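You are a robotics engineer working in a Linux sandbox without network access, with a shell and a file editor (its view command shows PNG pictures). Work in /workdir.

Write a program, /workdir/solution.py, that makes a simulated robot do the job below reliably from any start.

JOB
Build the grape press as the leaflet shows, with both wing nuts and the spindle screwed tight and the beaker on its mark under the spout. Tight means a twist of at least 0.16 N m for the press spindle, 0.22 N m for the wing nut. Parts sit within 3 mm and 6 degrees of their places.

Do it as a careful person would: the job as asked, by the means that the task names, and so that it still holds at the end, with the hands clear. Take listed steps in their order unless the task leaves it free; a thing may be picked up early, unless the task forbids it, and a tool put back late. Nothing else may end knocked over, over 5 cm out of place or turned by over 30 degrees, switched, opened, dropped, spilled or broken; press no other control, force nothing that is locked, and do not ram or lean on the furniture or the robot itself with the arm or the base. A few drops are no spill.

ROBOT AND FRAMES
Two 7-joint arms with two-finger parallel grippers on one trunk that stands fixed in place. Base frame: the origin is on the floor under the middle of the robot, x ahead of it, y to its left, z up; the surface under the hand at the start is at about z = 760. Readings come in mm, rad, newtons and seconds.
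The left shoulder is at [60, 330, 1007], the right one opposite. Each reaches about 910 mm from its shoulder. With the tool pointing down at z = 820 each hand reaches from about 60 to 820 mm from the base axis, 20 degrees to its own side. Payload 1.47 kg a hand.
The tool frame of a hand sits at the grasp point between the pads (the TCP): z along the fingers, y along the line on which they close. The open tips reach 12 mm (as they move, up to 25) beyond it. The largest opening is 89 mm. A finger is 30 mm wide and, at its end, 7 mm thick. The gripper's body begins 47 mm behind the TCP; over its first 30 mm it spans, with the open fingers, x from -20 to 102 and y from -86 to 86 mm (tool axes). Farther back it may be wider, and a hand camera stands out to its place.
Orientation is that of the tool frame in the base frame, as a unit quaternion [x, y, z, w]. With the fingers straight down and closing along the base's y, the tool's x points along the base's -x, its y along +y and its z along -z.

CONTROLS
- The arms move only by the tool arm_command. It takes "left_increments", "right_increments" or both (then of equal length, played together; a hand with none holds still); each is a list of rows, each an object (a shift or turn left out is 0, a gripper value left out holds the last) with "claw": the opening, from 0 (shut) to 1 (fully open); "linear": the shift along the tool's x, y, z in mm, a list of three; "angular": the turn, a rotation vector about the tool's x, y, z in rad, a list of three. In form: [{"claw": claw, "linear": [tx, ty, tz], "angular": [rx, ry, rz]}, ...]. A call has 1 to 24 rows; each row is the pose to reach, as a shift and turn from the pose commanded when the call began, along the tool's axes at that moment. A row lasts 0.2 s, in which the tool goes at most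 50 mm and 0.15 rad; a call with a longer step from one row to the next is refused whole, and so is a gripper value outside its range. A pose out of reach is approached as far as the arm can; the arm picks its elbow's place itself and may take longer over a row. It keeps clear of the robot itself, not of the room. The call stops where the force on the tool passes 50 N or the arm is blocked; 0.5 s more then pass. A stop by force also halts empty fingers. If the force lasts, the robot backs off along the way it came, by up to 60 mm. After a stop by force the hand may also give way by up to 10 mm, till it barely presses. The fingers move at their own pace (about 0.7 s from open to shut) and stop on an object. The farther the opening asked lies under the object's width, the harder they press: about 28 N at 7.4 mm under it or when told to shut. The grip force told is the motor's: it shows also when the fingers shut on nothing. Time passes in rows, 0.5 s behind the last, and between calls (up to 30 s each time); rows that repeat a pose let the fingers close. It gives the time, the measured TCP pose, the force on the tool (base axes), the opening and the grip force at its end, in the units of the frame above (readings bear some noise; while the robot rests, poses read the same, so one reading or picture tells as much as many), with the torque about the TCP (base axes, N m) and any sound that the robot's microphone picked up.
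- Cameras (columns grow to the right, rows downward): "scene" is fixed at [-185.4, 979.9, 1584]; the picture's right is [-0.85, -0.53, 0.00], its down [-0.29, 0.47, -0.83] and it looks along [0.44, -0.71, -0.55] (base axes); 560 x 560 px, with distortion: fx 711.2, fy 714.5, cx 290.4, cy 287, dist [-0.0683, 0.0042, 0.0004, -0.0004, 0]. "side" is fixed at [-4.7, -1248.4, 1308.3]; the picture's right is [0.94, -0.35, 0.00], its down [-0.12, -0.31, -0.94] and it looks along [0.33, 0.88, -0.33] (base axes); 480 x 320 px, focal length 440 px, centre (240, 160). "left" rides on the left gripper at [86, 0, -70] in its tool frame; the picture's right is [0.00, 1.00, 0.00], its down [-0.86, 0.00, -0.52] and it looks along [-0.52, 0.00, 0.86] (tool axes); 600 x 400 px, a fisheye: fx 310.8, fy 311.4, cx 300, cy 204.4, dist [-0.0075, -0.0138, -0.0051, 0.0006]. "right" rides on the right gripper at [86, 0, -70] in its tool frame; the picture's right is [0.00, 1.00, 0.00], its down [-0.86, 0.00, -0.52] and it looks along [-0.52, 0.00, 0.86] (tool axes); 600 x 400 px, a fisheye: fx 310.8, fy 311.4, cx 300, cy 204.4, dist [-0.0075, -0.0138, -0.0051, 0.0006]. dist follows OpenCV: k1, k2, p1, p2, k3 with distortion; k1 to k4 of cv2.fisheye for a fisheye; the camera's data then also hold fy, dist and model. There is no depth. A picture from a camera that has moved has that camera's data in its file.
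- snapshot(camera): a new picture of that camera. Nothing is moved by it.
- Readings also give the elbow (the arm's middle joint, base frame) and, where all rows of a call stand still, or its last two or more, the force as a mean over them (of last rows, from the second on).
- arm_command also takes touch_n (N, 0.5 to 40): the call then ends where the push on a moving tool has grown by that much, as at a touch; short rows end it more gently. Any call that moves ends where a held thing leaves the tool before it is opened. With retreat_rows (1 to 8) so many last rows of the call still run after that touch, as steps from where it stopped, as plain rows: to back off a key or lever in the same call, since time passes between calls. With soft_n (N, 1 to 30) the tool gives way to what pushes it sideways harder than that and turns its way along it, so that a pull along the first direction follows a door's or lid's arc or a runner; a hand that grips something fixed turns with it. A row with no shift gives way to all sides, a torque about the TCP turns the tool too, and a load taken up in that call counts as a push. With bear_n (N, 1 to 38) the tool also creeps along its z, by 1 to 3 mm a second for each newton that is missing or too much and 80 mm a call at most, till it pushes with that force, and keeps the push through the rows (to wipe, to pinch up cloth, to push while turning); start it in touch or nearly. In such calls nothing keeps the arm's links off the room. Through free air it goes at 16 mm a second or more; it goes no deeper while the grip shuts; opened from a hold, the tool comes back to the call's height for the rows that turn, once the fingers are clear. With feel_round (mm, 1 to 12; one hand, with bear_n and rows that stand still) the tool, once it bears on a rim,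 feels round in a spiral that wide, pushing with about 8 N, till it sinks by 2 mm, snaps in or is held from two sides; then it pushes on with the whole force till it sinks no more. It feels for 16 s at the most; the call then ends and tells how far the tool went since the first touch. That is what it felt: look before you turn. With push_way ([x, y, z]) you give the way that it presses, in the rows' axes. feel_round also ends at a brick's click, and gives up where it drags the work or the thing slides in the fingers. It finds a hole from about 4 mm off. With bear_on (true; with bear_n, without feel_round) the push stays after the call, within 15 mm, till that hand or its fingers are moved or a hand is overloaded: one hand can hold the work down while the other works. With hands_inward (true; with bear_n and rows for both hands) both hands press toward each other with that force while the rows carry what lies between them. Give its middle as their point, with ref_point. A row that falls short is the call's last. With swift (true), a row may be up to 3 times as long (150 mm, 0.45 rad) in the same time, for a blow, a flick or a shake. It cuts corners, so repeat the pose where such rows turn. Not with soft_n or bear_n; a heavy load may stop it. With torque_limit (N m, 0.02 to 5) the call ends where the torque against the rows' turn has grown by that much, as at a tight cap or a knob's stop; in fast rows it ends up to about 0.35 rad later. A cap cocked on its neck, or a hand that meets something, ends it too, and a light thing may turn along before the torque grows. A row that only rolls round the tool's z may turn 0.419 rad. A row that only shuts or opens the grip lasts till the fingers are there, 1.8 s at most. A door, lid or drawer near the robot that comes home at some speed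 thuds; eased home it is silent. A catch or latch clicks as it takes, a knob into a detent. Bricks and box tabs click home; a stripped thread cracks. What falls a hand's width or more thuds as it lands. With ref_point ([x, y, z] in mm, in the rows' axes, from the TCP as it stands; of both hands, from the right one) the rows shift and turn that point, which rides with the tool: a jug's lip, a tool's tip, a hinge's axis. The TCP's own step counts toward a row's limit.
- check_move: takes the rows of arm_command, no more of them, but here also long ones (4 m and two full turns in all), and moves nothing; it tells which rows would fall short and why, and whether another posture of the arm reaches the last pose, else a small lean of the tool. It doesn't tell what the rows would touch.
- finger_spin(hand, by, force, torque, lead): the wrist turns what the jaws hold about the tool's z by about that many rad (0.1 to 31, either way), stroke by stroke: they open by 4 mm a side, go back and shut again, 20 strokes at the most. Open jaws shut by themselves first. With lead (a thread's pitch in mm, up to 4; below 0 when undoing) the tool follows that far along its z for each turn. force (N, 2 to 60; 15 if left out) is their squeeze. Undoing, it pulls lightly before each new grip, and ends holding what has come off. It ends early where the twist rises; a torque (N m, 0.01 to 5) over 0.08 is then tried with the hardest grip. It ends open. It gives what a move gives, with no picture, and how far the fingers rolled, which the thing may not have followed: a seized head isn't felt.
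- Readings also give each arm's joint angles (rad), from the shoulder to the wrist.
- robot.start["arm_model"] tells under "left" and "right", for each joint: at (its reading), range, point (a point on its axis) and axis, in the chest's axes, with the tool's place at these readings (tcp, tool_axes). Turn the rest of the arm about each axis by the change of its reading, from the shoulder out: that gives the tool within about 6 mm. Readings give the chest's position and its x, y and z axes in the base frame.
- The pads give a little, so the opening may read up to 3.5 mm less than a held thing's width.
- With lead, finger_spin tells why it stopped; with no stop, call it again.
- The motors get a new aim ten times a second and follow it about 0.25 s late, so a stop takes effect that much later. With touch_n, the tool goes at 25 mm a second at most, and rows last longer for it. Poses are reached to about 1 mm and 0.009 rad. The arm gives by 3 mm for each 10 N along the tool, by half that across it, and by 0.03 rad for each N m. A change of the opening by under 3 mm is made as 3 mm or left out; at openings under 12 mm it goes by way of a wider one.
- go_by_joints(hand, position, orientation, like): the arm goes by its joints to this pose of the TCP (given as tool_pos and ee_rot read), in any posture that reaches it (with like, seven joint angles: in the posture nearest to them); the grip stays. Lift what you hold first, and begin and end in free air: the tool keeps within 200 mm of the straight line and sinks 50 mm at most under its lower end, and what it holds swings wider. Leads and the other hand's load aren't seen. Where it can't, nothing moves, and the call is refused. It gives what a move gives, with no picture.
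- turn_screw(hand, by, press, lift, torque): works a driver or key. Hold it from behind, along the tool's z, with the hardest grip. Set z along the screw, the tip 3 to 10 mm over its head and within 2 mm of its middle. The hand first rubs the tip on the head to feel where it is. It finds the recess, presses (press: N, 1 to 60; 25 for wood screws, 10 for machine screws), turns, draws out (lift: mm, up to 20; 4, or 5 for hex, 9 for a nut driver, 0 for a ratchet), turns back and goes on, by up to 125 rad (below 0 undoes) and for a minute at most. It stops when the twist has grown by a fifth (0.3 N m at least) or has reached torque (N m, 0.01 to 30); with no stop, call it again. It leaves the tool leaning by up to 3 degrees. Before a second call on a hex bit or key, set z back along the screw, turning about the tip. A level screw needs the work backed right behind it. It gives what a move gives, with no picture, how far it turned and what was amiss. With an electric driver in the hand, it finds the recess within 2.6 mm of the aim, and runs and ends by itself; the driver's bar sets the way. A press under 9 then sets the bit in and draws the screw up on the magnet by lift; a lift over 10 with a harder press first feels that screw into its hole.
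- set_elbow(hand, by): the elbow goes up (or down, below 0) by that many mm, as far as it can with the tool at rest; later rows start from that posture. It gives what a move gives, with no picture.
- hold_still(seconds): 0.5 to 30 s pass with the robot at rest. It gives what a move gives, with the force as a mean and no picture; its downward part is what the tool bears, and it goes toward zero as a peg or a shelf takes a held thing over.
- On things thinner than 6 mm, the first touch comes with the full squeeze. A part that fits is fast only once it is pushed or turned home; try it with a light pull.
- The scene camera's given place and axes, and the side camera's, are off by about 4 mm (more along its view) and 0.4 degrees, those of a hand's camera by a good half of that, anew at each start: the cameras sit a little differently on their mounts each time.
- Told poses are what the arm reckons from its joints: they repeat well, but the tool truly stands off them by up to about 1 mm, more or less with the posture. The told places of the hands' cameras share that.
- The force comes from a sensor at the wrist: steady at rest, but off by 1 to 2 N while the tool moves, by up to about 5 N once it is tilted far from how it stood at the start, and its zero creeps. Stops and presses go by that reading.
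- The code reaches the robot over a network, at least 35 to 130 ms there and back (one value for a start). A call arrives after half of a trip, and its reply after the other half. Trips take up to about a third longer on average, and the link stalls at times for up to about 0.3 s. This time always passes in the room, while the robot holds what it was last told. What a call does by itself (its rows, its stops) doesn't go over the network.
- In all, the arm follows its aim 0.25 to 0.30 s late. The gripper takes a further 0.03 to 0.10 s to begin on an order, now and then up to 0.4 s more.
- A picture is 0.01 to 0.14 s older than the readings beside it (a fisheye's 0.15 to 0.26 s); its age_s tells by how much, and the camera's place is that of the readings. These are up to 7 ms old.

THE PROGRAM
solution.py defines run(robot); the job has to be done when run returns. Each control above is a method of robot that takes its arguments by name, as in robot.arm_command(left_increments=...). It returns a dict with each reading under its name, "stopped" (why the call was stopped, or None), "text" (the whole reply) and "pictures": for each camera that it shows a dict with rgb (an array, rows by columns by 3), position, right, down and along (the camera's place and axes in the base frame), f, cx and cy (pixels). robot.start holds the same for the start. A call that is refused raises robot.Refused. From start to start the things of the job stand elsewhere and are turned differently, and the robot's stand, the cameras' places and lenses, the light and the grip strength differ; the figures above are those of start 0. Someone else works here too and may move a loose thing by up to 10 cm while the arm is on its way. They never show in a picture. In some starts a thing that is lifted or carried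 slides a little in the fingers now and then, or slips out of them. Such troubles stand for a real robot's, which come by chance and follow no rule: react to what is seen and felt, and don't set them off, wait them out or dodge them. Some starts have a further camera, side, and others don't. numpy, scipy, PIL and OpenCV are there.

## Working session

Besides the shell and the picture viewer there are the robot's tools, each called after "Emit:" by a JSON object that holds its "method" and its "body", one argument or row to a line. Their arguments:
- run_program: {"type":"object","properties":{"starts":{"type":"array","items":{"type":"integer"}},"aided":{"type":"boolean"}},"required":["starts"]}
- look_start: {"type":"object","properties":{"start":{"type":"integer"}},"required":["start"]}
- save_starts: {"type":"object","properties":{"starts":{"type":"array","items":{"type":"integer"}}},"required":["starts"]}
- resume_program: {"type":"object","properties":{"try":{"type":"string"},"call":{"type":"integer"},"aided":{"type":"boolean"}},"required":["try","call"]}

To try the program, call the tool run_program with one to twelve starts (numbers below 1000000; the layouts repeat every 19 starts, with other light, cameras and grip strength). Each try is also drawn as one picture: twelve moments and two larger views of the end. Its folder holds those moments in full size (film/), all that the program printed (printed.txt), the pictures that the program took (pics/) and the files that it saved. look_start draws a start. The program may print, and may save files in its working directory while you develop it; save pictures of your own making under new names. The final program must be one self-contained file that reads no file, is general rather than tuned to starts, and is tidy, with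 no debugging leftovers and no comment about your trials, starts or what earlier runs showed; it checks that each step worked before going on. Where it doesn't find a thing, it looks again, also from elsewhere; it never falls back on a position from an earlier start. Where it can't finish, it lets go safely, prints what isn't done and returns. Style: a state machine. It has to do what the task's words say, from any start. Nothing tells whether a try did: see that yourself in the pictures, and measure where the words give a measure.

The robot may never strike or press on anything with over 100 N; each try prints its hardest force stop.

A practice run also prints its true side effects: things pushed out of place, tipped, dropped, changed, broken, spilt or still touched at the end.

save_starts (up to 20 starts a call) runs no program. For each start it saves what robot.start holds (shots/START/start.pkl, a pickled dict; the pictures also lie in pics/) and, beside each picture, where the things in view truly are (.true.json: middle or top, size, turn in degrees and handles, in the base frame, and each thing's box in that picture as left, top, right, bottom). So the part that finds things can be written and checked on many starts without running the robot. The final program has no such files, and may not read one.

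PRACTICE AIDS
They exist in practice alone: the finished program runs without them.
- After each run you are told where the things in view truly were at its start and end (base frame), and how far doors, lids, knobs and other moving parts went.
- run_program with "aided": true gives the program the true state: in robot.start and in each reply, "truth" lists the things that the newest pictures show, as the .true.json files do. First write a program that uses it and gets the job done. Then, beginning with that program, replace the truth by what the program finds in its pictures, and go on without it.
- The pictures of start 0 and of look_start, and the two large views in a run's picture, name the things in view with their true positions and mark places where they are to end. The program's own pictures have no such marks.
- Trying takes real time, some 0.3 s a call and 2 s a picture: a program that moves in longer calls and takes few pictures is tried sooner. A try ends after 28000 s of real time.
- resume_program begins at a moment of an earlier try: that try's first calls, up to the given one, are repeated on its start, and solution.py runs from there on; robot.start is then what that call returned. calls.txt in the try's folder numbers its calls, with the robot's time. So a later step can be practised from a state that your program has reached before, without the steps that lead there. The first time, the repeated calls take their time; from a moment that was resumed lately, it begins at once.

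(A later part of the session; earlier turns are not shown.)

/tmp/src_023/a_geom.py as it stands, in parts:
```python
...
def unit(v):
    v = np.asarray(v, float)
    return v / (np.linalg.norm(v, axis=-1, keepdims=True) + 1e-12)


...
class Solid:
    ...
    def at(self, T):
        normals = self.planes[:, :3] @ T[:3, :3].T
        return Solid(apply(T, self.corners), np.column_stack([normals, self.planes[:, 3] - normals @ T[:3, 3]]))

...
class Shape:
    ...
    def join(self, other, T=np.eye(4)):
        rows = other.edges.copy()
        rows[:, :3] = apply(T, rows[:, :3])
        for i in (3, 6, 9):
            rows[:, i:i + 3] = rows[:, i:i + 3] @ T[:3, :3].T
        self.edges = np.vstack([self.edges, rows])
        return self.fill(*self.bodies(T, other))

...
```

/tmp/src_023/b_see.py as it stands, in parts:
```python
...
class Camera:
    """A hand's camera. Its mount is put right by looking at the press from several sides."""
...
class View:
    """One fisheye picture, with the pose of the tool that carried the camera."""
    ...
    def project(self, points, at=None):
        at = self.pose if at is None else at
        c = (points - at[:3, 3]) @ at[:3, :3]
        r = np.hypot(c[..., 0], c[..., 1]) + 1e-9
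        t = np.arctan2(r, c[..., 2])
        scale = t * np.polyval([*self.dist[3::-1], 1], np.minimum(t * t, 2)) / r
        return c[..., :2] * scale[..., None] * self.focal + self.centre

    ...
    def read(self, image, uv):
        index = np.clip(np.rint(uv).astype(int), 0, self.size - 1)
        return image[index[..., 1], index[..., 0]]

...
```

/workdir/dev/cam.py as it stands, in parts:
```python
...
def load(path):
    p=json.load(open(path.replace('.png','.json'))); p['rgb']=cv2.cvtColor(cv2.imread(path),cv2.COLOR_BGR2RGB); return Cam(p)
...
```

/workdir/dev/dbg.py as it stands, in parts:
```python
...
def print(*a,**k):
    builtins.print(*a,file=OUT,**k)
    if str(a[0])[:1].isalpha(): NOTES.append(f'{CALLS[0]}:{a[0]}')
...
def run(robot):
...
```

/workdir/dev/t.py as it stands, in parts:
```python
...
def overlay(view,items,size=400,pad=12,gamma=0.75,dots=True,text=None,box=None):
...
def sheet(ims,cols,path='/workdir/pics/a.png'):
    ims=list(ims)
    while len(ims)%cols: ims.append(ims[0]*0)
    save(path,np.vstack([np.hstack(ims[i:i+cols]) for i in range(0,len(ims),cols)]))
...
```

Emit:
{"method": "run_program", "body": {
  "starts": [59,60,61,62,63,64,65,66,67,68],
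  "aided": true
}}

```text
start 59: the program crashed; ended at 4785 s after 2576 calls; force stops 0; side effects: none; picture: runs/024_start59/film.png
truly, at the start (base frame, mm): grape press base middle [416.0, -73.0, 862.0], turned -94.0 degrees; oak stave middle [278.0, 324.0, 808.0], turned -90.0 degrees; oak stave middle [278.0, 272.0, 808.0], turned -90.0 degrees; oak stave middle [278.0, 220.0, 808.0], turned -90.0 degrees; oak stave middle [278.0, 168.0, 808.0], turned -90.0 degrees; oak stave middle [278.0, 116.0, 808.0], turned -90.0 degrees; oak stave middle [333.0, 324.0, 808.0], turned -90.0 degrees; oak stave middle [333.0, 272.0, 808.0], turned -90.0 degrees; oak stave middle [333.0, 220.0, 808.0], turned -90.0 degrees; oak stave middle [333.0, 168.0, 808.0], turned -90.0 degrees; oak stave middle [333.0, 116.0, 808.0], turned -90.0 degrees; pressing plunger middle [489.0, 304.0, 808.0], turned 8.0 degrees; press yoke middle [393.0, 220.0, 779.0], turned -90.0 degrees; lower hoop middle [288.0, -306.0, 778.0], turned 162.0 degrees; top ring middle [481.0, -322.0, 779.0], turned -90.0 degrees; juice beaker middle [481.0, -504.0, 786.0], turned -122.0 degrees
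truly, at the end (base frame, mm): grape press base middle [416.0, -73.0, 862.0], turned -94.0 degrees; oak stave middle [399.0, -105.0, 856.0], turned 122.0 degrees; oak stave middle [426.0, -127.0, 856.0], turned 158.0 degrees; oak stave middle [460.0, -130.0, 856.0], turned -165.0 degrees; oak stave middle [489.0, -111.0, 856.0], turned 50.0 degrees; oak stave middle [467.0, -23.0, 856.0], turned 158.0 degrees; oak stave middle [261.0, 228.0, 790.0], turned -30.0 degrees; oak stave middle [433.0, -20.0, 856.0], turned 14.0 degrees; oak stave middle [403.0, -39.0, 856.0], turned 50.0 degrees; oak stave middle [493.0, -45.0, 856.0], turned -58.0 degrees; oak stave middle [502.0, -79.0, 856.0], turned -94.0 degrees; pressing plunger middle [447.0, -74.0, 872.0], turned 45.0 degrees; press yoke middle [446.0, -74.0, 941.0], turned -93.0 degrees; lower hoop middle [446.0, -74.0, 842.0], turned -4.0 degrees; top ring middle [446.0, -74.0, 887.0], turned -4.0 degrees; juice beaker middle [481.0, -504.0, 785.0], turned -122.0 degrees
1305:SKIPPED | 2086:SKIPPED | 2576:wing nut, survey_rack: the rack tray is nowhere to be seen | 2576:SKIPPED | 2576:END calls 2576 t4785 real 4861 cpu 1151 left 2
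Traceback (most recent call last):
  File "solution.py", line 2333, in run
    job.run(state)
    ~~~~~~~^^^^^^^
  File "solution.py", line 1751, in run
    state = state()
  File "solution.py", line 2273, in f
    r=old(self)
  File "solution.py", line 1843, in next_step
    self.near = (self.scene.one(MAT if self.step.kind in (HOOP, RING, NUT, BEAKER) else RACK)).centre
                ^^^^^^^^^^^^^^^^^^^^^^^^^^^^^^^^^^^^^^^^^^^^^^^^^^^^^^^^^^^^^^^^^^^^^^^^^^^^^^^^^^^^^
AttributeError: 'NoneType' object has no attribute 'centre'

start 60: the program did not end by itself; ended at 745 s after 453 calls; force stops 0; side effects: none; picture: runs/024_start60/film.png
truly, at the start (base frame, mm): grape press base middle [400.0, -132.0, 862.0], turned -91.0 degrees; oak stave middle [286.0, 276.0, 808.0], turned -92.0 degrees; oak stave middle [284.0, 224.0, 808.0], turned -92.0 degrees; oak stave middle [282.0, 172.0, 808.0], turned -92.0 degrees; oak stave middle [280.0, 120.0, 808.0], turned -92.0 degrees; oak stave middle [278.0, 68.0, 808.0], turned -92.0 degrees; oak stave middle [341.0, 273.0, 808.0], turned -92.0 degrees; oak stave middle [339.0, 221.0, 808.0], turned -92.0 degrees; oak stave middle [337.0, 170.0, 808.0], turned -92.0 degrees; oak stave middle [335.0, 118.0, 808.0], turned -92.0 degrees; oak stave middle [333.0, 66.0, 808.0], turned -92.0 degrees; pressing plunger middle [497.0, 248.0, 808.0], turned 169.0 degrees; press yoke middle [397.0, 167.0, 779.0], turned -92.0 degrees; lower hoop middle [287.0, -363.0, 778.0], turned 10.0 degrees; top ring middle [481.0, -377.0, 779.0], turned -91.0 degrees; juice beaker middle [477.0, -559.0, 785.0], turned 13.0 degrees
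truly, at the end (base frame, mm): grape press base middle [400.0, -132.0, 862.0], turned -91.0 degrees; oak stave middle [374.0, -131.0, 856.0], turned 89.0 degrees; oak stave middle [385.0, -98.0, 856.0], turned -127.0 degrees; oak stave middle [413.0, -78.0, 856.0], turned -162.0 degrees; oak stave middle [448.0, -79.0, 856.0], turned 161.0 degrees; oak stave middle [475.0, -100.0, 856.0], turned -55.0 degrees; oak stave middle [384.0, -164.0, 856.0], turned 125.0 degrees; oak stave middle [413.0, -183.0, 856.0], turned 161.0 degrees; oak stave middle [446.0, -184.0, 856.0], turned 17.0 degrees; oak stave middle [475.0, -166.0, 856.0], turned 53.0 degrees; oak stave middle [486.0, -133.0, 856.0], turned -91.0 degrees; pressing plunger middle [498.0, 248.0, 808.0], turned 169.0 degrees; press yoke middle [396.0, 167.0, 779.0], turned -93.0 degrees; lower hoop middle [401.0, -232.0, 819.0], turned -2.0 degrees; top ring middle [481.0, -377.0, 779.0], turned -91.0 degrees; juice beaker middle [477.0, -559.0, 785.0], turned 13.0 degrees

start 61: the program ran to its end; ended at 6011 s after 3282 calls; force stops 0; side effects: none; picture: runs/024_start61/film.png
truly, at the start (base frame, mm): grape press base middle [473.0, -171.0, 862.0], turned -90.0 degrees; oak stave middle [325.0, 219.0, 808.0], turned -90.0 degrees; oak stave middle [326.0, 167.0, 808.0], turned -90.0 degrees; oak stave middle [326.0, 115.0, 808.0], turned -90.0 degrees; oak stave middle [326.0, 63.0, 808.0], turned -90.0 degrees; oak stave middle [327.0, 11.0, 808.0], turned -90.0 degrees; oak stave middle [380.0, 219.0, 808.0], turned -90.0 degrees; oak stave middle [381.0, 167.0, 808.0], turned -90.0 degrees; oak stave middle [381.0, 115.0, 808.0], turned -90.0 degrees; oak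 stave middle [381.0, 63.0, 808.0], turned -90.0 degrees; oak stave middle [382.0, 11.0, 808.0], turned -90.0 degrees; pressing plunger middle [548.0, 149.0, 808.0], turned -25.0 degrees; press yoke middle [441.0, 116.0, 779.0], turned -90.0 degrees; lower hoop middle [323.0, -421.0, 778.0], turned -92.0 degrees; top ring middle [535.0, -394.0, 779.0], turned -166.0 degrees; juice beaker middle [539.0, -608.0, 784.0], turned -173.0 degrees
truly, at the end (base frame, mm): grape press base middle [474.0, -171.0, 862.0], turned -90.0 degrees; oak stave middle [448.0, -171.0, 856.0], turned 90.0 degrees; oak stave middle [458.0, -138.0, 856.0], turned 54.0 degrees; oak stave middle [487.0, -118.0, 856.0], turned -162.0 degrees; oak stave middle [521.0, -118.0, 856.0], turned -18.0 degrees; oak stave middle [549.0, -138.0, 856.0], turned -54.0 degrees; oak stave middle [459.0, -204.0, 856.0], turned 126.0 degrees; oak stave middle [487.0, -225.0, 856.0], turned 162.0 degrees; oak stave middle [482.0, -90.0, 841.0], turned 79.0 degrees; oak stave middle [549.0, -204.0, 856.0], turned 54.0 degrees; oak stave middle [560.0, -171.0, 856.0], turned -90.0 degrees; pressing plunger middle [632.0, 16.0, 796.0], turned -49.0 degrees; press yoke middle [505.0, -171.0, 941.0], turned 90.0 degrees; lower hoop middle [504.0, -172.0, 842.0], turned 0.0 degrees; top ring middle [504.0, -171.0, 887.0], turned -1.0 degrees; juice beaker middle [389.0, -171.0, 790.0], turned 42.0 degrees
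1487:SKIPPED | 2257:SKIPPED | 3279:The grape press is built. | 3282:TRUE staves(10) 31.8; beaker 3.0,0.0,0.0; hoop -0.0,-1.0,0.0 -90d; plunger 128.1,187.0,-76.0; ring -0.0,-0.0,-0.5 89d; yoke 1.0,-0.0,0.0 | 3282:END calls 3282 t6011 real 6302 cpu 1571 left 0

start 62: the program ran to its end; ended at 4268 s after 2250 calls; force stops 1, the hardest at 50 N; side effects: none; picture: runs/024_start62/film.png
truly, at the start (base frame, mm): grape press base middle [489.0, -132.0, 862.0], turned -92.0 degrees; oak stave middle [382.0, 288.0, 808.0], turned -93.0 degrees; oak stave middle [380.0, 237.0, 808.0], turned -93.0 degrees; oak stave middle [377.0, 185.0, 808.0], turned -93.0 degrees; oak stave middle [375.0, 133.0, 808.0], turned -93.0 degrees; oak stave middle [372.0, 81.0, 808.0], turned -93.0 degrees; oak stave middle [437.0, 286.0, 808.0], turned -93.0 degrees; oak stave middle [435.0, 234.0, 808.0], turned -93.0 degrees; oak stave middle [432.0, 182.0, 808.0], turned -93.0 degrees; oak stave middle [429.0, 130.0, 808.0], turned -93.0 degrees; oak stave middle [427.0, 78.0, 808.0], turned -93.0 degrees; pressing plunger middle [593.0, 257.0, 808.0], turned 98.0 degrees; press yoke middle [492.0, 179.0, 779.0], turned -93.0 degrees; lower hoop middle [426.0, -381.0, 778.0], turned -89.0 degrees; top ring middle [582.0, -378.0, 779.0], turned -89.0 degrees; juice beaker middle [551.0, -563.0, 785.0], turned -28.0 degrees
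truly, at the end (base frame, mm): grape press base middle [488.0, -154.0, 862.0], turned -100.0 degrees; oak stave middle [399.0, 228.0, 808.0], turned -87.0 degrees; oak stave middle [480.0, -120.0, 856.0], turned -136.0 degrees; oak stave middle [510.0, -105.0, 856.0], turned 8.0 degrees; oak stave middle [544.0, -110.0, 856.0], turned -28.0 degrees; oak stave middle [567.0, -135.0, 856.0], turned -64.0 degrees; oak stave middle [469.0, -184.0, 856.0], turned 116.0 degrees; oak stave middle [492.0, -209.0, 856.0], turned 152.0 degrees; oak stave middle [526.0, -216.0, 856.0], turned 8.0 degrees; oak stave middle [557.0, -201.0, 856.0], turned 44.0 degrees; oak stave middle [574.0, -169.0, 856.0], turned -100.0 degrees; pressing plunger middle [520.0, -162.0, 872.0], turned 89.0 degrees; press yoke middle [518.0, -159.0, 941.0], turned 81.0 degrees; lower hoop middle [518.0, -160.0, 842.0], turned -10.0 degrees; top ring middle [522.0, -161.0, 888.0], turned 169.0 degrees; juice beaker middle [402.0, -139.0, 790.0], turned 3.0 degrees
1184:SKIPPED | 2194:SKIPPED | 2247:The grape press is built. | 2250:TRUE staves(10) 352.8; beaker 0.7,0.2,0.0; hoop 0.6,-0.8,0.0 -90d; plunger 2.9,-2.5,0.0; ring 4.7,-1.1,0.5 89d; yoke 0.4,0.2,0.0 | 2250:END calls 2250 t4268 real 4578 cpu 959 left 0

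start 63: the program ran to its end; ended at 1538 s after 928 calls; force stops 0; side effects: none; picture: runs/024_start63/film.png
truly, at the start (base frame, mm): grape press base middle [485.0, -52.0, 862.0], turned -91.0 degrees; oak stave middle [378.0, 324.0, 808.0], turned -90.0 degrees; oak stave middle [378.0, 272.0, 808.0], turned -90.0 degrees; oak stave middle [378.0, 220.0, 808.0], turned -90.0 degrees; oak stave middle [378.0, 168.0, 808.0], turned -90.0 degrees; oak stave middle [378.0, 116.0, 808.0], turned -90.0 degrees; oak stave middle [433.0, 324.0, 808.0], turned -90.0 degrees; oak stave middle [433.0, 272.0, 808.0], turned -90.0 degrees; oak stave middle [433.0, 220.0, 808.0], turned -90.0 degrees; oak stave middle [433.0, 168.0, 808.0], turned -90.0 degrees; oak stave middle [433.0, 116.0, 808.0], turned -90.0 degrees; pressing plunger middle [622.0, 332.0, 808.0], turned 174.0 degrees; press yoke middle [493.0, 220.0, 779.0], turned -90.0 degrees; lower hoop middle [425.0, -322.0, 778.0], turned -90.0 degrees; top ring middle [581.0, -322.0, 779.0], turned -90.0 degrees; juice beaker middle [588.0, -461.0, 790.0], turned -90.0 degrees
truly, at the end (base frame, mm): grape press base middle [486.0, -52.0, 862.0], turned -91.0 degrees; oak stave middle [460.0, -51.0, 856.0], turned 89.0 degrees; oak stave middle [472.0, -18.0, 856.0], turned -126.0 degrees; oak stave middle [500.0, 1.0, 856.0], turned -162.0 degrees; oak stave middle [534.0, 1.0, 856.0], turned -19.0 degrees; oak stave middle [562.0, -20.0, 856.0], turned -55.0 degrees; oak stave middle [470.0, -84.0, 856.0], turned 125.0 degrees; oak stave middle [498.0, -105.0, 856.0], turned 161.0 degrees; oak stave middle [533.0, -105.0, 856.0], turned 18.0 degrees; oak stave middle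 [561.0, -85.0, 856.0], turned 53.0 degrees; oak stave middle [572.0, -53.0, 856.0], turned -90.0 degrees; pressing plunger middle [517.0, -52.0, 872.0], turned 176.0 degrees; press yoke middle [517.0, -52.0, 941.0], turned -91.0 degrees; lower hoop middle [516.0, -53.0, 842.0], turned 0.0 degrees; top ring middle [517.0, -51.0, 887.0], turned 179.0 degrees; juice beaker middle [399.0, -50.0, 790.0], turned 177.0 degrees
925:The grape press is built. | 928:TRUE staves(10) 1.1; beaker 0.9,0.9,0.0; hoop -0.1,-1.0,0.0 -89d; plunger 0.9,0.0,0.0; ring 0.9,1.0,-0.5 -90d; yoke 0.9,0.0,0.0 | 928:END calls 928 t1538 real 1593 cpu 109 left 0

start 64: the program ran to its end; ended at 3615 s after 1931 calls; force stops 0; side effects: none; picture: runs/024_start64/film.png
truly, at the start (base frame, mm): grape press base middle [450.0, -28.0, 862.0], turned -87.0 degrees; oak stave middle [328.0, 374.0, 808.0], turned -90.0 degrees; oak stave middle [328.0, 322.0, 808.0], turned -90.0 degrees; oak stave middle [328.0, 270.0, 808.0], turned -90.0 degrees; oak stave middle [328.0, 218.0, 808.0], turned -90.0 degrees; oak stave middle [328.0, 166.0, 808.0], turned -90.0 degrees; oak stave middle [383.0, 374.0, 808.0], turned -90.0 degrees; oak stave middle [383.0, 322.0, 808.0], turned -90.0 degrees; oak stave middle [383.0, 270.0, 808.0], turned -90.0 degrees; oak stave middle [383.0, 218.0, 808.0], turned -90.0 degrees; oak stave middle [383.0, 166.0, 808.0], turned -90.0 degrees; pressing plunger middle [543.0, 340.0, 808.0], turned -90.0 degrees; press yoke middle [443.0, 270.0, 779.0], turned -90.0 degrees; lower hoop middle [375.0, -272.0, 778.0], turned -90.0 degrees; top ring middle [531.0, -272.0, 779.0], turned -90.0 degrees; juice beaker middle [537.0, -428.0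, 790.0], turned 22.0 degrees
truly, at the end (base frame, mm): grape press base middle [452.0, -28.0, 862.0], turned -87.0 degrees; oak stave middle [438.0, -62.0, 856.0], turned -51.0 degrees; oak stave middle [467.0, -80.0, 856.0], turned 165.0 degrees; oak stave middle [439.0, 164.0, 773.0], turned -22.0 degrees; oak stave middle [529.0, -57.0, 856.0], turned -123.0 degrees; oak stave middle [502.0, -79.0, 856.0], turned 21.0 degrees; oak stave middle [434.0, 3.0, 856.0], turned -123.0 degrees; oak stave middle [461.0, 25.0, 856.0], turned -159.0 degrees; oak stave middle [496.0, 27.0, 856.0], turned -15.0 degrees; oak stave middle [525.0, 8.0, 856.0], turned -51.0 degrees; oak stave middle [537.0, -23.0, 856.0], turned -87.0 degrees; pressing plunger middle [482.0, -27.0, 872.0], turned -85.0 degrees; press yoke middle [482.0, -26.0, 941.0], turned -87.0 degrees; lower hoop middle [482.0, -27.0, 842.0], turned 3.0 degrees; top ring middle [481.0, -25.0, 887.0], turned -175.0 degrees; juice beaker middle [365.0, -33.0, 790.0], turned 32.0 degrees
932:SKIPPED | 1928:The grape press is built. | 1931:TRUE staves(10) 162.6; beaker 0.9,0.0,0.0; hoop 0.0,-0.7,0.0 -90d; plunger 0.0,-0.7,0.0; ring -0.9,1.3,-0.5 -88d; yoke 0.1,0.3,0.0 | 1931:END calls 1931 t3615 real 4264 cpu 918 left 0

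start 65: the program did not end by itself; ended at 623 s after 373 calls; force stops 0; side effects: none; picture: runs/024_start65/film.png
truly, at the start (base frame, mm): grape press base middle [513.0, -178.0, 862.0], turned -94.0 degrees; oak stave middle [378.0, 224.0, 808.0], turned -90.0 degrees; oak stave middle [378.0, 172.0, 808.0], turned -90.0 degrees; oak stave middle [378.0, 120.0, 808.0], turned -90.0 degrees; oak stave middle [378.0, 68.0, 808.0], turned -90.0 degrees; oak stave middle [378.0, 16.0, 808.0], turned -90.0 degrees; oak stave middle [433.0, 224.0, 808.0], turned -90.0 degrees; oak stave middle [433.0, 172.0, 808.0], turned -90.0 degrees; oak stave middle [433.0, 120.0, 808.0], turned -90.0 degrees; oak stave middle [433.0, 68.0, 808.0], turned -90.0 degrees; oak stave middle [433.0, 16.0, 808.0], turned -90.0 degrees; pressing plunger middle [593.0, 190.0, 808.0], turned -90.0 degrees; press yoke middle [493.0, 120.0, 779.0], turned -90.0 degrees; lower hoop middle [425.0, -422.0, 778.0], turned -90.0 degrees; top ring middle [581.0, -422.0, 779.0], turned -90.0 degrees; juice beaker middle [588.0, -561.0, 790.0], turned -90.0 degrees
truly, at the end (base frame, mm): grape press base middle [513.0, -178.0, 862.0], turned -94.0 degrees; oak stave middle [487.0, -177.0, 856.0], turned -94.0 degrees; oak stave middle [500.0, -144.0, 856.0], turned 50.0 degrees; oak stave middle [529.0, -126.0, 856.0], turned 14.0 degrees; oak stave middle [564.0, -128.0, 856.0], turned -22.0 degrees; oak stave middle [590.0, -151.0, 856.0], turned -58.0 degrees; oak stave middle [495.0, -210.0, 856.0], turned 122.0 degrees; oak stave middle [522.0, -233.0, 856.0], turned 158.0 degrees; oak stave middle [556.0, -235.0, 856.0], turned 14.0 degrees;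 oak stave middle [585.0, -217.0, 856.0], turned 50.0 degrees; oak stave middle [599.0, -184.0, 856.0], turned -94.0 degrees; pressing plunger middle [593.0, 190.0, 808.0], turned -90.0 degrees; press yoke middle [493.0, 120.0, 779.0], turned -90.0 degrees; lower hoop middle [465.0, -370.0, 788.0], turned -62.0 degrees; top ring middle [581.0, -422.0, 779.0], turned -90.0 degrees; juice beaker middle [588.0, -561.0, 790.0], turned -90.0 degrees

start 66: the program did not end by itself; ended at 2364 s after 1243 calls; force stops 0; side effects: none; picture: runs/024_start66/film.png
truly, at the start (base frame, mm): grape press base middle [423.0, -70.0, 862.0], turned -90.0 degrees; oak stave middle [273.0, 326.0, 808.0], turned -90.0 degrees; oak stave middle [273.0, 274.0, 808.0], turned -90.0 degrees; oak stave middle [273.0, 222.0, 808.0], turned -90.0 degrees; oak stave middle [273.0, 170.0, 808.0], turned -90.0 degrees; oak stave middle [273.0, 118.0, 808.0], turned -90.0 degrees; oak stave middle [328.0, 326.0, 808.0], turned -90.0 degrees; oak stave middle [328.0, 274.0, 808.0], turned -90.0 degrees; oak stave middle [328.0, 222.0, 808.0], turned -90.0 degrees; oak stave middle [328.0, 170.0, 808.0], turned -90.0 degrees; oak stave middle [328.0, 118.0, 808.0], turned -90.0 degrees; pressing plunger middle [513.0, 277.0, 808.0], turned 102.0 degrees; press yoke middle [388.0, 222.0, 779.0], turned -90.0 degrees; lower hoop middle [276.0, -329.0, 778.0], turned 70.0 degrees; top ring middle [486.0, -337.0, 779.0], turned -89.0 degrees; juice beaker middle [476.0, -493.0, 790.0], turned -177.0 degrees
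truly, at the end (base frame, mm): grape press base middle [423.0, -70.0, 862.0], turned -90.0 degrees; oak stave middle [272.0, 274.0, 784.0], turned 101.0 degrees; oak stave middle [279.0, -16.0, 772.0], turned -109.0 degrees; oak stave middle [471.0, -123.0, 856.0], turned -162.0 degrees; oak stave middle [499.0, -103.0, 856.0], turned 54.0 degrees; oak stave middle [509.0, -70.0, 856.0], turned -90.0 degrees; oak stave middle [407.0, -37.0, 856.0], turned -126.0 degrees; oak stave middle [436.0, -17.0, 856.0], turned 18.0 degrees; oak stave middle [471.0, -17.0, 856.0], turned -18.0 degrees; oak stave middle [508.0, 56.0, 772.0], turned -90.0 degrees; oak stave middle [436.0, -124.0, 856.0], turned -18.0 degrees; pressing plunger middle [513.0, 277.0, 808.0], turned 102.0 degrees; press yoke middle [388.0, 222.0, 779.0], turned -90.0 degrees; lower hoop middle [276.0, -329.0, 778.0], turned 70.0 degrees; top ring middle [486.0, -337.0, 779.0], turned -89.0 degrees; juice beaker middle [476.0, -493.0, 790.0], turned -177.0 degrees

start 67: the program did not end by itself; ended at 2818 s after 1378 calls; force stops 0; side effects: none; picture: runs/024_start67/film.png
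truly, at the start (base frame, mm): grape press base middle [446.0, -164.0, 862.0], turned -89.0 degrees; oak stave middle [327.0, 223.0, 808.0], turned -90.0 degrees; oak stave middle [327.0, 171.0, 808.0], turned -90.0 degrees; oak stave middle [328.0, 119.0, 808.0], turned -90.0 degrees; oak stave middle [328.0, 67.0, 808.0], turned -90.0 degrees; oak stave middle [328.0, 15.0, 808.0], turned -90.0 degrees; oak stave middle [382.0, 223.0, 808.0], turned -90.0 degrees; oak stave middle [382.0, 171.0, 808.0], turned -90.0 degrees; oak stave middle [383.0, 119.0, 808.0], turned -90.0 degrees; oak stave middle [383.0, 67.0, 808.0], turned -90.0 degrees; oak stave middle [383.0, 15.0, 808.0], turned -90.0 degrees; pressing plunger middle [557.0, 172.0, 808.0], turned 147.0 degrees; press yoke middle [443.0, 119.0, 779.0], turned -90.0 degrees; lower hoop middle [374.0, -425.0, 778.0], turned -89.0 degrees; top ring middle [530.0, -421.0, 779.0], turned -89.0 degrees; juice beaker middle [476.0, -549.0, 790.0], turned -3.0 degrees
truly, at the end (base frame, mm): grape press base middle [446.0, -164.0, 862.0], turned -89.0 degrees; oak stave middle [311.0, 221.0, 808.0], turned -88.0 degrees; oak stave middle [315.0, 169.0, 808.0], turned -88.0 degrees; oak stave middle [316.0, 118.0, 808.0], turned -86.0 degrees; oak stave middle [493.0, -110.0, 856.0], turned -17.0 degrees; oak stave middle [522.0, -130.0, 856.0], turned -53.0 degrees; oak stave middle [366.0, 222.0, 808.0], turned -88.0 degrees; oak stave middle [370.0, 171.0, 808.0], turned -88.0 degrees; oak stave middle [492.0, 4.0, 774.0], turned -7.0 degrees; oak stave middle [522.0, -195.0, 856.0], turned 55.0 degrees; oak stave middle [532.0, -162.0, 856.0], turned -89.0 degrees; pressing plunger middle [544.0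, 177.0, 808.0], turned 149.0 degrees; press yoke middle [429.0, 120.0, 779.0], turned -88.0 degrees; lower hoop middle [374.0, -425.0, 778.0], turned -89.0 degrees; top ring middle [530.0, -421.0, 779.0], turned -89.0 degrees; juice beaker middle [476.0, -549.0, 790.0], turned -3.0 degrees

start 68: the program ran to its end; ended at 4999 s after 2665 calls; force stops 0; side effects: none; picture: runs/024_start68/film.png
truly, at the start (base frame, mm): grape press base middle [523.0, -120.0, 862.0], turned -90.0 degrees; oak stave middle [378.0, 274.0, 808.0], turned -90.0 degrees; oak stave middle [378.0, 222.0, 808.0], turned -90.0 degrees; oak stave middle [378.0, 170.0, 808.0], turned -90.0 degrees; oak stave middle [378.0, 118.0, 808.0], turned -90.0 degrees; oak stave middle [378.0, 66.0, 808.0], turned -90.0 degrees; oak stave middle [433.0, 274.0, 808.0], turned -90.0 degrees; oak stave middle [433.0, 222.0, 808.0], turned -90.0 degrees; oak stave middle [433.0, 170.0, 808.0], turned -90.0 degrees; oak stave middle [433.0, 118.0, 808.0], turned -90.0 degrees; oak stave middle [433.0, 66.0, 808.0], turned -90.0 degrees; pressing plunger middle [593.0, 240.0, 808.0], turned -90.0 degrees; press yoke middle [473.0, 126.0, 779.0], turned -94.0 degrees; lower hoop middle [386.0, -361.0, 778.0], turned -11.0 degrees; top ring middle [579.0, -395.0, 779.0], turned -93.0 degrees; juice beaker middle [614.0, -565.0, 783.0], turned -69.0 degrees
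truly, at the end (base frame, mm): grape press base middle [524.0, -120.0, 862.0], turned -90.0 degrees; oak stave middle [498.0, -120.0, 856.0], turned 90.0 degrees; oak stave middle [509.0, -87.0, 856.0], turned -126.0 degrees; oak stave middle [394.0, 83.0, 784.0], turned 180.0 degrees; oak stave middle [572.0, -67.0, 856.0], turned -19.0 degrees; oak stave middle [599.0, -88.0, 856.0], turned -54.0 degrees; oak stave middle [509.0, -153.0, 856.0], turned 125.0 degrees; oak stave middle [536.0, -173.0, 856.0], turned 162.0 degrees; oak stave middle [571.0, -174.0, 856.0], turned 18.0 degrees; oak stave middle [599.0, -153.0, 856.0], turned 54.0 degrees; oak stave middle [609.0, -121.0, 856.0], turned -90.0 degrees; pressing plunger middle [555.0, -120.0, 872.0], turned -7.0 degrees; press yoke middle [554.0, -121.0, 941.0], turned 90.0 degrees; lower hoop middle [552.0, -120.0, 842.0], turned 0.0 degrees; top ring middle [556.0, -120.0, 887.0], turned 179.0 degrees; juice beaker middle [282.0, 145.0, 18.0], turned -91.0 degrees
745:SKIPPED | 2662:Not done: | 2665:TRUE staves(10) 217.4; beaker -156.3,262.9,-772.0; hoop -2.0,0.2,0.0 -90d; plunger 1.0,0.3,0.0; ring 2.0,0.3,-0.5 89d; yoke 0.0,-0.7,0.0 | 2665:END calls 2665 t4999 real 5460 cpu 1269 left 1
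```

```bash
cd /workdir; cat > dev/drops.py <<'E'
import re,glob,sys,itertools
for d in sorted(glob.glob(f'/workdir/runs/{sys.argv[1]}*')):
    out=[]; cur=None; call=0
    for l in open(d+'/log.txt'):
        m=re.match(r'\[(\d+) ',l)
        if m: call=int(m.group(1))
        if '===' in l: cur=[f'{call}',l.split('===')[1].strip()]; out.append(cur)
        elif cur is None: continue
        elif l.startswith('DROP'): cur.append('DROP'+re.sub(r'[ .]+',',',l[l.index('['):].strip()))
        elif l.startswith('SKIP'): cur.append('SKIP')
        elif re.match(r'[a-z]',l) and ': ' in l: cur.append('!'+l.split(', ')[1].split(':')[0]+':'+l.split(': ')[1].strip().replace('the ','').replace('it is ','')[:16])
        elif m and l.split()[3] in('shove','survey_anew'): cur.append(l.split()[3])
        elif re.match(r'    (left|right) w',l): w=l.split(); cur.append(f'{call}{w[0][0]}{w[1]}{w[4][0]}')
    print(d[-2:],'last',call)
    for c in out:
        if any(x[0] in '!DS' for x in c): print('   ',' '.join(k+(f'*{n}' if (n:=len(list(g)))>1 else '') for k,g in itertools.groupby(c))[:int(sys.argv[2]) if len(sys.argv)>2 else 330])
E
python3 dev/drops.py 024; for s in 60 65 66 67; do tail -n 3 runs/024_start$s/log.txt | cut -c1-200; ls runs/024_start$s; done; dmesg 2>/dev/null | tail -5
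```

```text
59 last 2576
    70 0 stave 70rw9f DROP[,-52,133,1027,] !transport:injected 128lw9f
    154 1 stave 154rw9f DROP[,-49,138,1043,] !transport:injected 322rw9P !approach:not where it was 366rw9P !approach:not where it was 410rw9P !grasp:fingers did not  451rw9P !approach:not where it was survey_anew
    692 3 stave 692rw9f DROP[-66,230,983,] !transport:injected 756rw77P !approach:not where it was 824rw76P 858rw28P 891rw9f
    978 7 stave 978rw9f DROP[-74,275,989,] !transport:injected 1003lw9f
    1056 9 stave 1067rw55P !grasp:caught on someth 1099rw65P !grasp:fingers met some 1119rw65P !grasp:fingers met some 1148rw65P !grasp:fingers met some 1168rw64P !approach:not where it was 1183rw65P !grasp:fingers met some 1212rw65P !grasp:fingers met some 1232rw64P !grasp:fingers met some 1251rw65P !grasp:fingers met some 1280rw65
    1307 10 lower hoop 1307lw7P !approach:left arm was sto 1323rw7f DROP[,-59,-263,858,] !transport:injected 1350rw7f
    1373 11 top ring 1373rw7f !approach:not where it was 1389rw7f DROP[,20,-103,1016,] !transport:injected 1415rw7f
    1437 12 plunger 1437lw24f !approach:not where it was 1473rw24f DROP[,14,108,1095,] !transport:injected 1547lw24f
    1570 13 yoke 1570rw30f !approach:not where it was 1589rw72P !grasp:fingers met some 1614rw72P !grasp:fingers met some 1643rw72P !grasp:fingers met some 1662rw72P !grasp:fingers met some 1682rw72P !grasp:fingers met some 1711rw72P !grasp:fingers met some 1730rw72P DROP[,-82,227,1009,] !transport:injected 1756lw30f
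    1780 14 wing nut 1780rw22P !grasp:it has left fing 1803rw22P 1836rw40f !grasp:fingers met some 1856lw40f !grasp:fingers met some 1891rw40f !grasp:fingers met some 1914lw40f !grasp:fingers met some 1938rw40f !grasp:fingers met some 1970lw40f !grasp:fingers met some 1994rw40f !grasp:fingers met some 2017lw40f !grasp:fingers met so
    2088 15 wing nut 2088rw22P DROP[-134,295,846,] !transport:injected 2119lw40f !grasp:fingers did not  survey_anew !survey_rack:rack tray is now*9 SKIP
60 last 443
    120 2 stave 120rw9f DROP[,42,18,1115,] !transport:injected 150lw28P 186rw61P 222rw28P 255rw9f
    300 4 stave 300rw9f DROP[,21,-52,996,] !transport:injected
    427 10 lower hoop 427rw7f DROP[,52,-90,1013,] !transport:injected
61 last 3276
    177 4 stave 177rw9f DROP[,13,66,1083,] !transport:injected survey_anew
    376 4 stave 376rw9f !approach:not where it was survey_anew
    572 4 stave 572rw9f !grasp:fingers did not  732rw9P !grasp:fingers did not  !plan:no grip fits in*2 892lw63P !grasp:caught on someth 1049rw9P !grasp:fingers did not  1118rw9P !grasp:fingers did not  !plan:no grip fits in shove 1333rw9P !approach:not where it was survey_anew SKIP
    1487 5 stave 1487rw9f !approach:not where it was 1512lw9f !grasp:fingers did not  survey_anew
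    1821 10 lower hoop 1821rw7f DROP[-181,-338,977,] !transport:injected 1847lw7f
    1872 11 top ring 1872rw7f !grasp:fingers met some 1895rw7f
    1918 12 plunger 1918rw24f DROP[,49,184,1035,] !transport:injected survey_anew
    2122 12 plunger survey_anew SKIP
    2257 13 yoke 2257rw30f DROP[-78,275,901,] !transport:injected 2283rw30f
    2305 14 wing nut 2305rw22P DROP[,-18,-395,903,] !transport:injected 2331rw40f !transport:right arm was st survey_anew
    2541 14 wing nut 2541rw22P !transport:right arm was st 2607rw40P 2639rw40f
    2737 15 wing nut 2816rw40f !approach:not where it was 2830rw40f !grasp:fingers met some 2848rw40f !grasp:fingers met some 2877rw40f !grasp:fingers met some 2899rw40f DROP[,60,149,866,] !transport:injected 2922rw40f
    3024 16 spindle 3024rw52f DROP[-35,159,965,] !transport:injected 3049rw52P 3082rw52f
    3161 17 beaker 3161rw48f DROP[,36,-437,853,] !transport:injected 3194rw48f !check:it does not sit  3251lw48f
62 last 2243
    276 9 stave 276lw9f DROP[-125,390,959,] !transport:injected 322lw74P !grasp:fingers did not  400lw9f !approach:not where it was survey_anew
    607 9 stave 681rw9f !approach:not where it was 709rw9P !approach:not where it was survey_anew
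    897 9 stave 897rw9f !grasp:fingers did not  1037rw28P !approach:not where it was survey_anew SKIP
    1184 10 lower hoop 1184rw7f DROP[-81,-1,951,] !transport:injected
    1234 12 plunger 1234lw24f DROP[,57,366,1011,] !transport:injected 1261lw24f
    1308 14 wing nut shove 1328rw17f DROP[,-4,-449,848,] !transport:injected 1352rw17f
    1443 15 wing nut 1443rw22P DROP[-123,197,838,] !transport:injected 1472lw22P 1508rw40f
    1604 16 spindle 1604lw52f DROP[,-11,-7,1031,] !transport:injected 1679rw16f !approach:not where it was survey_anew
    2054 16 spindle survey_anew SKIP
    2194 17 beaker 2194rw48f DROP[,27,-129,1038,] !transport:injected 2219rw48f
63 last 922
    120 2 stave 120rw9f DROP[,44,-36,996,] !transport:injected
    187 5 stave 187rw9f DROP[-140,276,892,] !transport:injected 212lw9f
    336 10 lower hoop 336rw7f !grasp:it has left fing 362lw7f
    387 11 top ring 387rw7f DROP[,79,-164,915,] !transport:injected 416rw7f
    750 16 spindle 750lw52f DROP[141,171,862,] !transport:injected 777lw52f
    860 17 beaker 860rw48f DROP[,75,-401,912,] !transport:injected 887rw48f !approach:not where it was 902rw48f
64 last 1925
    93 1 stave 93rw9f DROP[,-7,124,1066,] !transport:injected survey_anew
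    325 2 stave 325rw9f DROP[-136,256,938,] !transport:injected 350rw9f
    394 4 stave 394rw9f DROP[-64,240,987,] !transport:injected 450lw9P 480rw9f
    577 8 stave 577rw9f DROP[-132,401,939,] !transport:injected 606lw9f
    627 9 stave 638lw45P !approach:not where it was shove 673rw9P !grasp:fingers did not  695lw74P !grasp:fingers met some shove 745rw76P !approach:not where it was 769lw73P !grasp:fingers met some 793lw69P !grasp:fingers did not  842rw76P !approach:not where it was 859rw76P !grasp:fingers met some 878rw77P !grasp:fingers met some 9
    991 12 plunger 991lw24f !approach:not where it was 1009lw24f
    1031 13 yoke 1031lw30f !approach:not where it was 1047lw30f DROP[-27,351,873,] !transport:injected 1071rw30f
    1466 15 wing nut 1562rw22P DROP[-72,219,866,] !transport:injected 1587rw22P 1617rw40f
    1717 16 spindle 1717lw52f DROP[,-5,17,1038,] !transport:injected 1767lw52f
    1846 17 beaker 1846rw48f DROP[,35,-406,884,] !transport:injected 1872rw48P 1903rw48f
65 last 363
    230 7 stave 230rw9f DROP[-189,337,905,] !transport:injected 254lw9f
    304 9 stave 304rw9f DROP[-192,391,909,] !transport:injected 328rw9f
    348 10 lower hoop 348rw7f DROP[,-90,-130,982,] !transport:injected
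66 last 1167
    70 0 stave 70rw9f DROP[-107,184,959,] !transport:injected 231rw28f !approach:not where it was survey_anew
    446 1 stave 446rw9f DROP[,15,110,1087,] !transport:injected 473lw9f !approach:not where it was survey_anew
    664 1 stave 664rw9f !approach:not where it was survey_anew SKIP
    905 6 stave 905rw9f DROP[,-22,63,1072,] !transport:injected 995rw44P !approach:not where it was 1028rw63P !approach:not where it was 1052rw63P !approach:not where it was 1067lw28P 1108rw9f
    1152 8 stave 1152rw9f DROP[-179,393,919,] !transport:injected
67 last 1328
    162 4 stave 162rw9f DROP[,14,107,1057,] !transport:injected 226rw9f !approach:not where it was survey_anew
    421 4 stave 421rw9f !grasp:fingers did not  463rw28P !approach:not where it was 506rw38P !grasp:caught on someth 543rw71P !approach:not where it was 575rw64P !approach:not where it was 607rw64P !approach:not where it was 648rw39P !grasp:caught on someth 735rw76P !approach:not where it was 819lw9P !approach:not where it was 872lw
    908 5 stave 908rw9f !approach:not where it was 962lw9f !grasp:fingers did not  survey_anew
    1168 5 stave 1168rw9f !grasp:fingers did not  1243rw78P !approach:not where it was 1269lw28P !approach:not where it was !plan:no grip fits in
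68 last 2661
    185 5 stave 185rw9f DROP[-81,186,998,] !transport:injected 239rw34P !approach:not where it was survey_anew
    429 5 stave 429rw9f !approach:not where it was !plan:no grip fits in*6 646rw25P !approach:not where it was !plan:no grip fits in*2 737lw76P !approach:not where it was SKIP
    833 10 lower hoop 833lw7f DROP[-87,-1,953,] !transport:injected 863rw7f !approach:not where it was
    879 11 top ring 879rw7f DROP[,11,-135,1011,] !transport:injected 907rw7f
    931 12 plunger 931lw24f DROP[,0,310,1238,] !transport:injected 959lw24f
    981 13 yoke 981rw30f DROP[-79,250,887,] !transport:injected 1009rw30f !grasp:fingers met some 1028lw30f !grasp:fingers met some 1061rw30f !grasp:fingers met some 1081lw30f
    1265 15 wing nut 1265rw22P DROP[-124,209,844,] !transport:injected 1295lw40P 1330rw40f
    1521 17 beaker 1521rw48f DROP[,-62,-53,1084,] !transport:injected 1555lw48f !approach:not where it was 1583rw42P !approach:not where it was !plan:no grip fits in survey_anew
    1805 17 beaker !plan:no grip fits in 1865rw48f !approach:not where it was 1976rw48f !approach:not where it was 2019rw48P !approach:not where it was 2043rw48P !approach:not where it was 2067rw48P !approach:not where it was survey_anew
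    2272 17 beaker 2283rw48P !approach:not where it was !plan:no grip fits in 2373lw48f !approach:not where it was 2502lw48f !approach:left arm was sto survey_anew
[443 t734 r740] find 
    rec lower hoop v[70, 71, 72] m0.25 e-193 d[ 0.5 -1.3 -5.  -0.5 -1.6  2.4]
    search lower hoop v[70, 71, 72] {'unusual': False} 0.8s []
calls.txt
film
film.png
log.txt
pics
printed.txt
solution.py
[363 t610 r571] find 
    rec lower hoop v[59, 60, 61] m0.08 e-1032 d[-2.   1.5  3.1 -1.9  0.8  0.6]
    search lower hoop v[59, 60, 61] {'unusual': False} 1.4s []
calls.txt
film
film.png
log.txt
pics
printed.txt
solution.py
    search stave v[313, 314, 315] {'unusual': True} 6.0s []
    rec stave v[316, 317, 318] m0.21 e-96 d[-1.  -0.3  0.5  0.2  0.4 -7.5]
    search stave v[316, 317, 318] {'unusual': False} 0.9s []
calls.txt
film
film.png
log.txt
pics
printed.txt
solution.py
    search stave v[356, 357, 358] {'unusual': False} 1.2s []
    search stave v[356, 357, 358] {'unusual': True} 5.9s []
    search stave v[359, 360, 361] {'unusual': False} 1.0s []
calls.txt
film
film.png
log.txt
pics
printed.txt
solution.py
```

```bash
cd /workdir; ls runs/024_start64/pics | head -8; ls runs/024_start64/pics | wc -l; du -sh runs/024_start64; python3 - <<'E'
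import json,glob
f=sorted(glob.glob('/workdir/runs/024_start64/pics/*.json'))
print(f[-3:]); print(open(f[200]).read()[:1500])
print(open(sorted(glob.glob('/workdir/shots/1/pics/*scene*.true.json')+glob.glob('/workdir/shots/1/*.true.json'))[0]).read()[:900])
E
```

```text
000_left.json
000_left.png
000_right.json
000_right.png
000_scene.json
000_scene.png
000_side.json
000_side.png
734
249M	runs/024_start64
['/workdir/runs/024_start64/pics/986_right.json', '/workdir/runs/024_start64/pics/989_right.json', '/workdir/runs/024_start64/pics/993_right.json']
{"position": [481.5, 389.5, 998.9], "right": [0.7588, 0.6514, -0.0001], "down": [0.6221, -0.7246, 0.2964], "along": [0.1931, -0.225, -0.955], "f": 310.8, "cx": 300.0, "cy": 204.4, "fy": 311.4, "dist": [-0.0075, -0.0138, -0.0051, 0.0006], "model": "fisheye", "age_s": 0.203}
{"time_s": 0.0, "things": [{"name": "grape press base", "centre": [466.0, -128.0, 862.0], "size": [236.0, 240.0, 204.0], "yaw": -87.0, "tilt": 0, "foot_top_z": [760.0, 964.0], "box": [243, 199, 422, 385]}, {"name": "oak stave", "centre": [330.0, 260.0, 808.0], "size": [28.0, 9.0, 76.0], "yaw": -89.0, "tilt": 0, "foot_top_z": [770.0, 846.0], "box": [379, 171, 392, 202]}, {"name": "oak stave", "centre": [331.0, 208.0, 808.0], "size": [28.0, 9.0, 76.0], "yaw": -89.0, "tilt": 0, "foot_top_z": [770.0, 846.0], "box": [368, 179, 381, 210]}, {"name": "oak stave", "centre": [332.0, 156.0, 808.0], "size": [28.0, 9.0, 76.0], "yaw": -89.0, "tilt": 0, "foot_top_z": [770.0, 846.0], "box": [355, 188, 368, 220]}, {"name": "oak stave", "centre": [333.0, 104.0, 808.0], "size": [28.0, 9.0, 76.0], "yaw": -89.0, "tilt": 0, "foot_top_z": [770.0, 846.0], "box": [342, 197, 355, 231]}, {"name": "oak stave", "cen
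```

```bash
cd /workdir; grep -n -E "search stave|rec stave|^[a-zA-Z]|\] (find|survey_anew)" runs/024_start64/log.txt | sed -n 18,75p | cut -c1-190; cat dev/fits.py
```

```text
65:    search stave v[33] {'unusual': True} 1.7s []
66:    search stave v[34, 35, 36] {'unusual': False} 1.4s []
67:    search stave v[34, 35, 36] {'unusual': True} 6.1s []
68:    search stave v[37, 38, 39] {'unusual': False} 1.1s []
69:    search stave v[37, 38, 39] {'unusual': True} 8.8s []
70:    search stave v[40, 41, 42] {'unusual': False} 1.5s []
71:    search stave v[40, 41, 42] {'unusual': True} 7.2s []
72:    search stave v[43, 44, 45] {'unusual': False} 1.8s []
73:    search stave v[43, 44, 45] {'unusual': True} 9.2s []
74:    search stave v[46, 47, 48] {'unusual': False} 1.7s []
75:    search stave v[46, 47, 48] {'unusual': True} 8.0s []
76:    search stave v[49, 50, 51] {'unusual': False} 1.9s []
77:    search stave v[49, 50, 51] {'unusual': True} 5.7s []
78:    search stave v[52, 53, 54] {'unusual': False} 1.8s []
79:    search stave v[52, 53, 54] {'unusual': True} 6.4s []
80:    search stave v[55, 56, 57] {'unusual': False} 1.5s []
81:    search stave v[55, 56, 57] {'unusual': True} 7.8s []
82:    search stave v[58, 59, 60] {'unusual': False} 1.3s []
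83:    search stave v[58, 59, 60] {'unusual': True} 7.5s []
84:    search stave v[61, 62, 63] {'unusual': False} 1.5s []
85:    search stave v[61, 62, 63] {'unusual': True} 6.2s []
86:    search stave v[64, 65, 66] {'unusual': False} 1.6s []
87:    search stave v[64, 65, 66] {'unusual': True} 6.7s []
88:[260 t517 r724] survey_anew 
89:[260 t517 r724] find_press_again 
106:    rec stave v[80] m0.78 e73 d[-0.8 -1.4  0.1 -0.  -0.   0. ]
120:    rec stave v[82] m0.84 e72 d[-0.3 -0.   0.2  0.2  0.4  0.1]
127:    rec stave v[83] m0.80 e78 d[-0.8 -1.7  0.1 -0.   0.   0. ]
132:DROP stave u0.24 [-136.  256.  938.]
135:stave, transport: injected
137:[340 t668 r883] find 
138:    rec stave v[84, 85, 86] m0.76 e250 d[ 0.1 -0.   0.7 -0.3  0.1 -0.9]
142:    rec stave v[87] m0.75 e69 d[-0.3 -0.5  0.  -0.   0.   0. ]
156:    rec stave v[89] m0.71 e52 d[-0.3 -0.   0.4 -0.1  0.1 -0.3]
163:    rec stave v[90] m0.74 e68 d[-1.4 -1.2 -0.1  0.  -0.   0. ]
177:    rec stave v[92] m0.84 e68 d[-0.2 -0.3 -0.1 -0.1 -0.2  0.1]
184:    rec stave v[93] m0.76 e72 d[-1.5 -1.7 -0.  -0.  -0.   0. ]
189:DROP stave u0.77 [-64. 240. 987.]
192:stave, transport: injected
194:[410 t769 r966] find 
195:    rec stave v[94, 95, 96] m0.22 e-115 d[-1.9 -0.8 -2.4 -1.7  0.5  2. ]
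196:    search stave v[94, 95, 96] {'unusual': False} 1.5s []
197:    search stave v[94, 95, 96] {'unusual': True} 7.3s []
198:    rec stave v[97, 98, 99] m0.40 e3 d[-1.3  4.5  0.6  0.7  1.1  0.8]
199:    search stave v[97, 98, 99] {'unusual': False} 1.6s []
200:    search stave v[97, 98, 99] {'unusual': True} 7.7s []
201:    rec stave v[100, 101, 102] m0.26 e-80 d[-0.5 -0.4  0.9  2.  -0.4  0.2]
202:    search stave v[100, 101, 102] {'unusual': False} 1.7s []
203:    search stave v[100, 101, 102] {'unusual': True} 8.1s []
204:    search stave v[103, 104, 105] {'unusual': False} 1.7s []
205:    search stave v[103, 104, 105] {'unusual': True} 6.5s [(array([439.7, 129.3, 788.8]), array([0.03, 0.88, 0.47]), 179)]
209:    rec stave v[106] m0.43 e10 d[ 1.2 -0.9  0.  -0.   0.  -0. ]
220:[470 t896 r1151] find 
221:    rec stave v[108, 109, 110] m0.74 e208 d[ 0.8 -2.1  0.1 -0.  -0.1  0.2]
225:    rec stave v[111] m0.79 e78 d[-1.1  0.1  0.   0.   0.   0. ]
239:    rec stave v[113] m0.70 e50 d[-0.2 -0.4  0.5 -0.2  0.6  0.2]
246:    rec stave v[114] m0.72 e59 d[-1.7 -1.8  0.1  0.   0.   0. ]
260:    rec stave v[116] m0.74 e60 d[-0.   0.6  0.8  0.7  0.1  0. ]
# usage: fits.py RUNDIR view[,view..] [size] : overlays of logged fits (cyan = result)
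exec(open('/workdir/dev/t.py').read())
KINDS={k.name:k for k in (PRESS,LEAFLET,RACK,MAT,STAVE,YOKE,PLUNGER,SPINDLE,RING,HOOP,BEAKER,NUT)}
V,D=loadlog(sys.argv[1]); ims=[]; size=int(sys.argv[3]) if len(sys.argv)>3 else 450
for tok in sys.argv[2].split(','):
    full=tok.endswith('f'); n=int(tok.rstrip('f'))
    fs=[f for f in D['fits'] if n in f[2] and (full or f[1] not in('press base','leaflet','rack tray','mat tray'))]
    items=[(KINDS[f[1]].shape,f[4]) for f in fs]
    if full or not items: ims.append(overlay(V[n],[],size,box=(100,0,500,400),text=tok))
    else: ims.append(overlay(V[n],items,size,pad=25,text=tok+' '+fs[0][0]))
sheet(ims,min(len(ims),1800//size))
```

```bash
cd /workdir; cat > dev/at.py <<'E'
# usage: at.py run:x,y,z:first-last[:n] ... crops of the views nearest a point
exec(open('/workdir/dev/t.py').read())
ims=[]
for tok in sys.argv[1:]:
    run,p,rng,*n=tok.split(':'); p=np.array(eval(p),float); a,b=map(int,rng.split('-')); n=int(n[0]) if n else 3
    D=pickle.load(open(f'/workdir/runs/{run}/log.pkl','rb')); c=[]
    for i,v in list(enumerate(D['views']))[a:b+1]:
        e=v['tool']@v['mount']; d=p-e[:3,3]; ang=math.acos(unit(d)@e[:3,2])
        c.append((np.linalg.norm(d)*(1+ang**2),i))
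    for _,i in sorted(c)[:n]:
        v=D['views'][i]; cam=Camera(); cam.mount=v['mount']; pic=v['picture']
        if np.ndim(pic['rgb'])<3: pic['rgb']=cv2.imdecode(pic['rgb'],1)
        V=View(pic,cam,v['tool'],v['gap']); u=V.project(p); ims.append(overlay(V,[],300,box=(*(u-75),*(u+75)),text=f'{run[-2:]} {i}'))
sheet(ims,6)
E
python3 dev/at.py 024_start64:439,164,773:20-66 024_start59:261,228,790:180-300 024_start61:482,-90,841:30-120 024_start68:394,83,784:40-120 024_start61:632,16,796:330-400 024_start62:399,228,808:60-200
```

```text
(no output)
```

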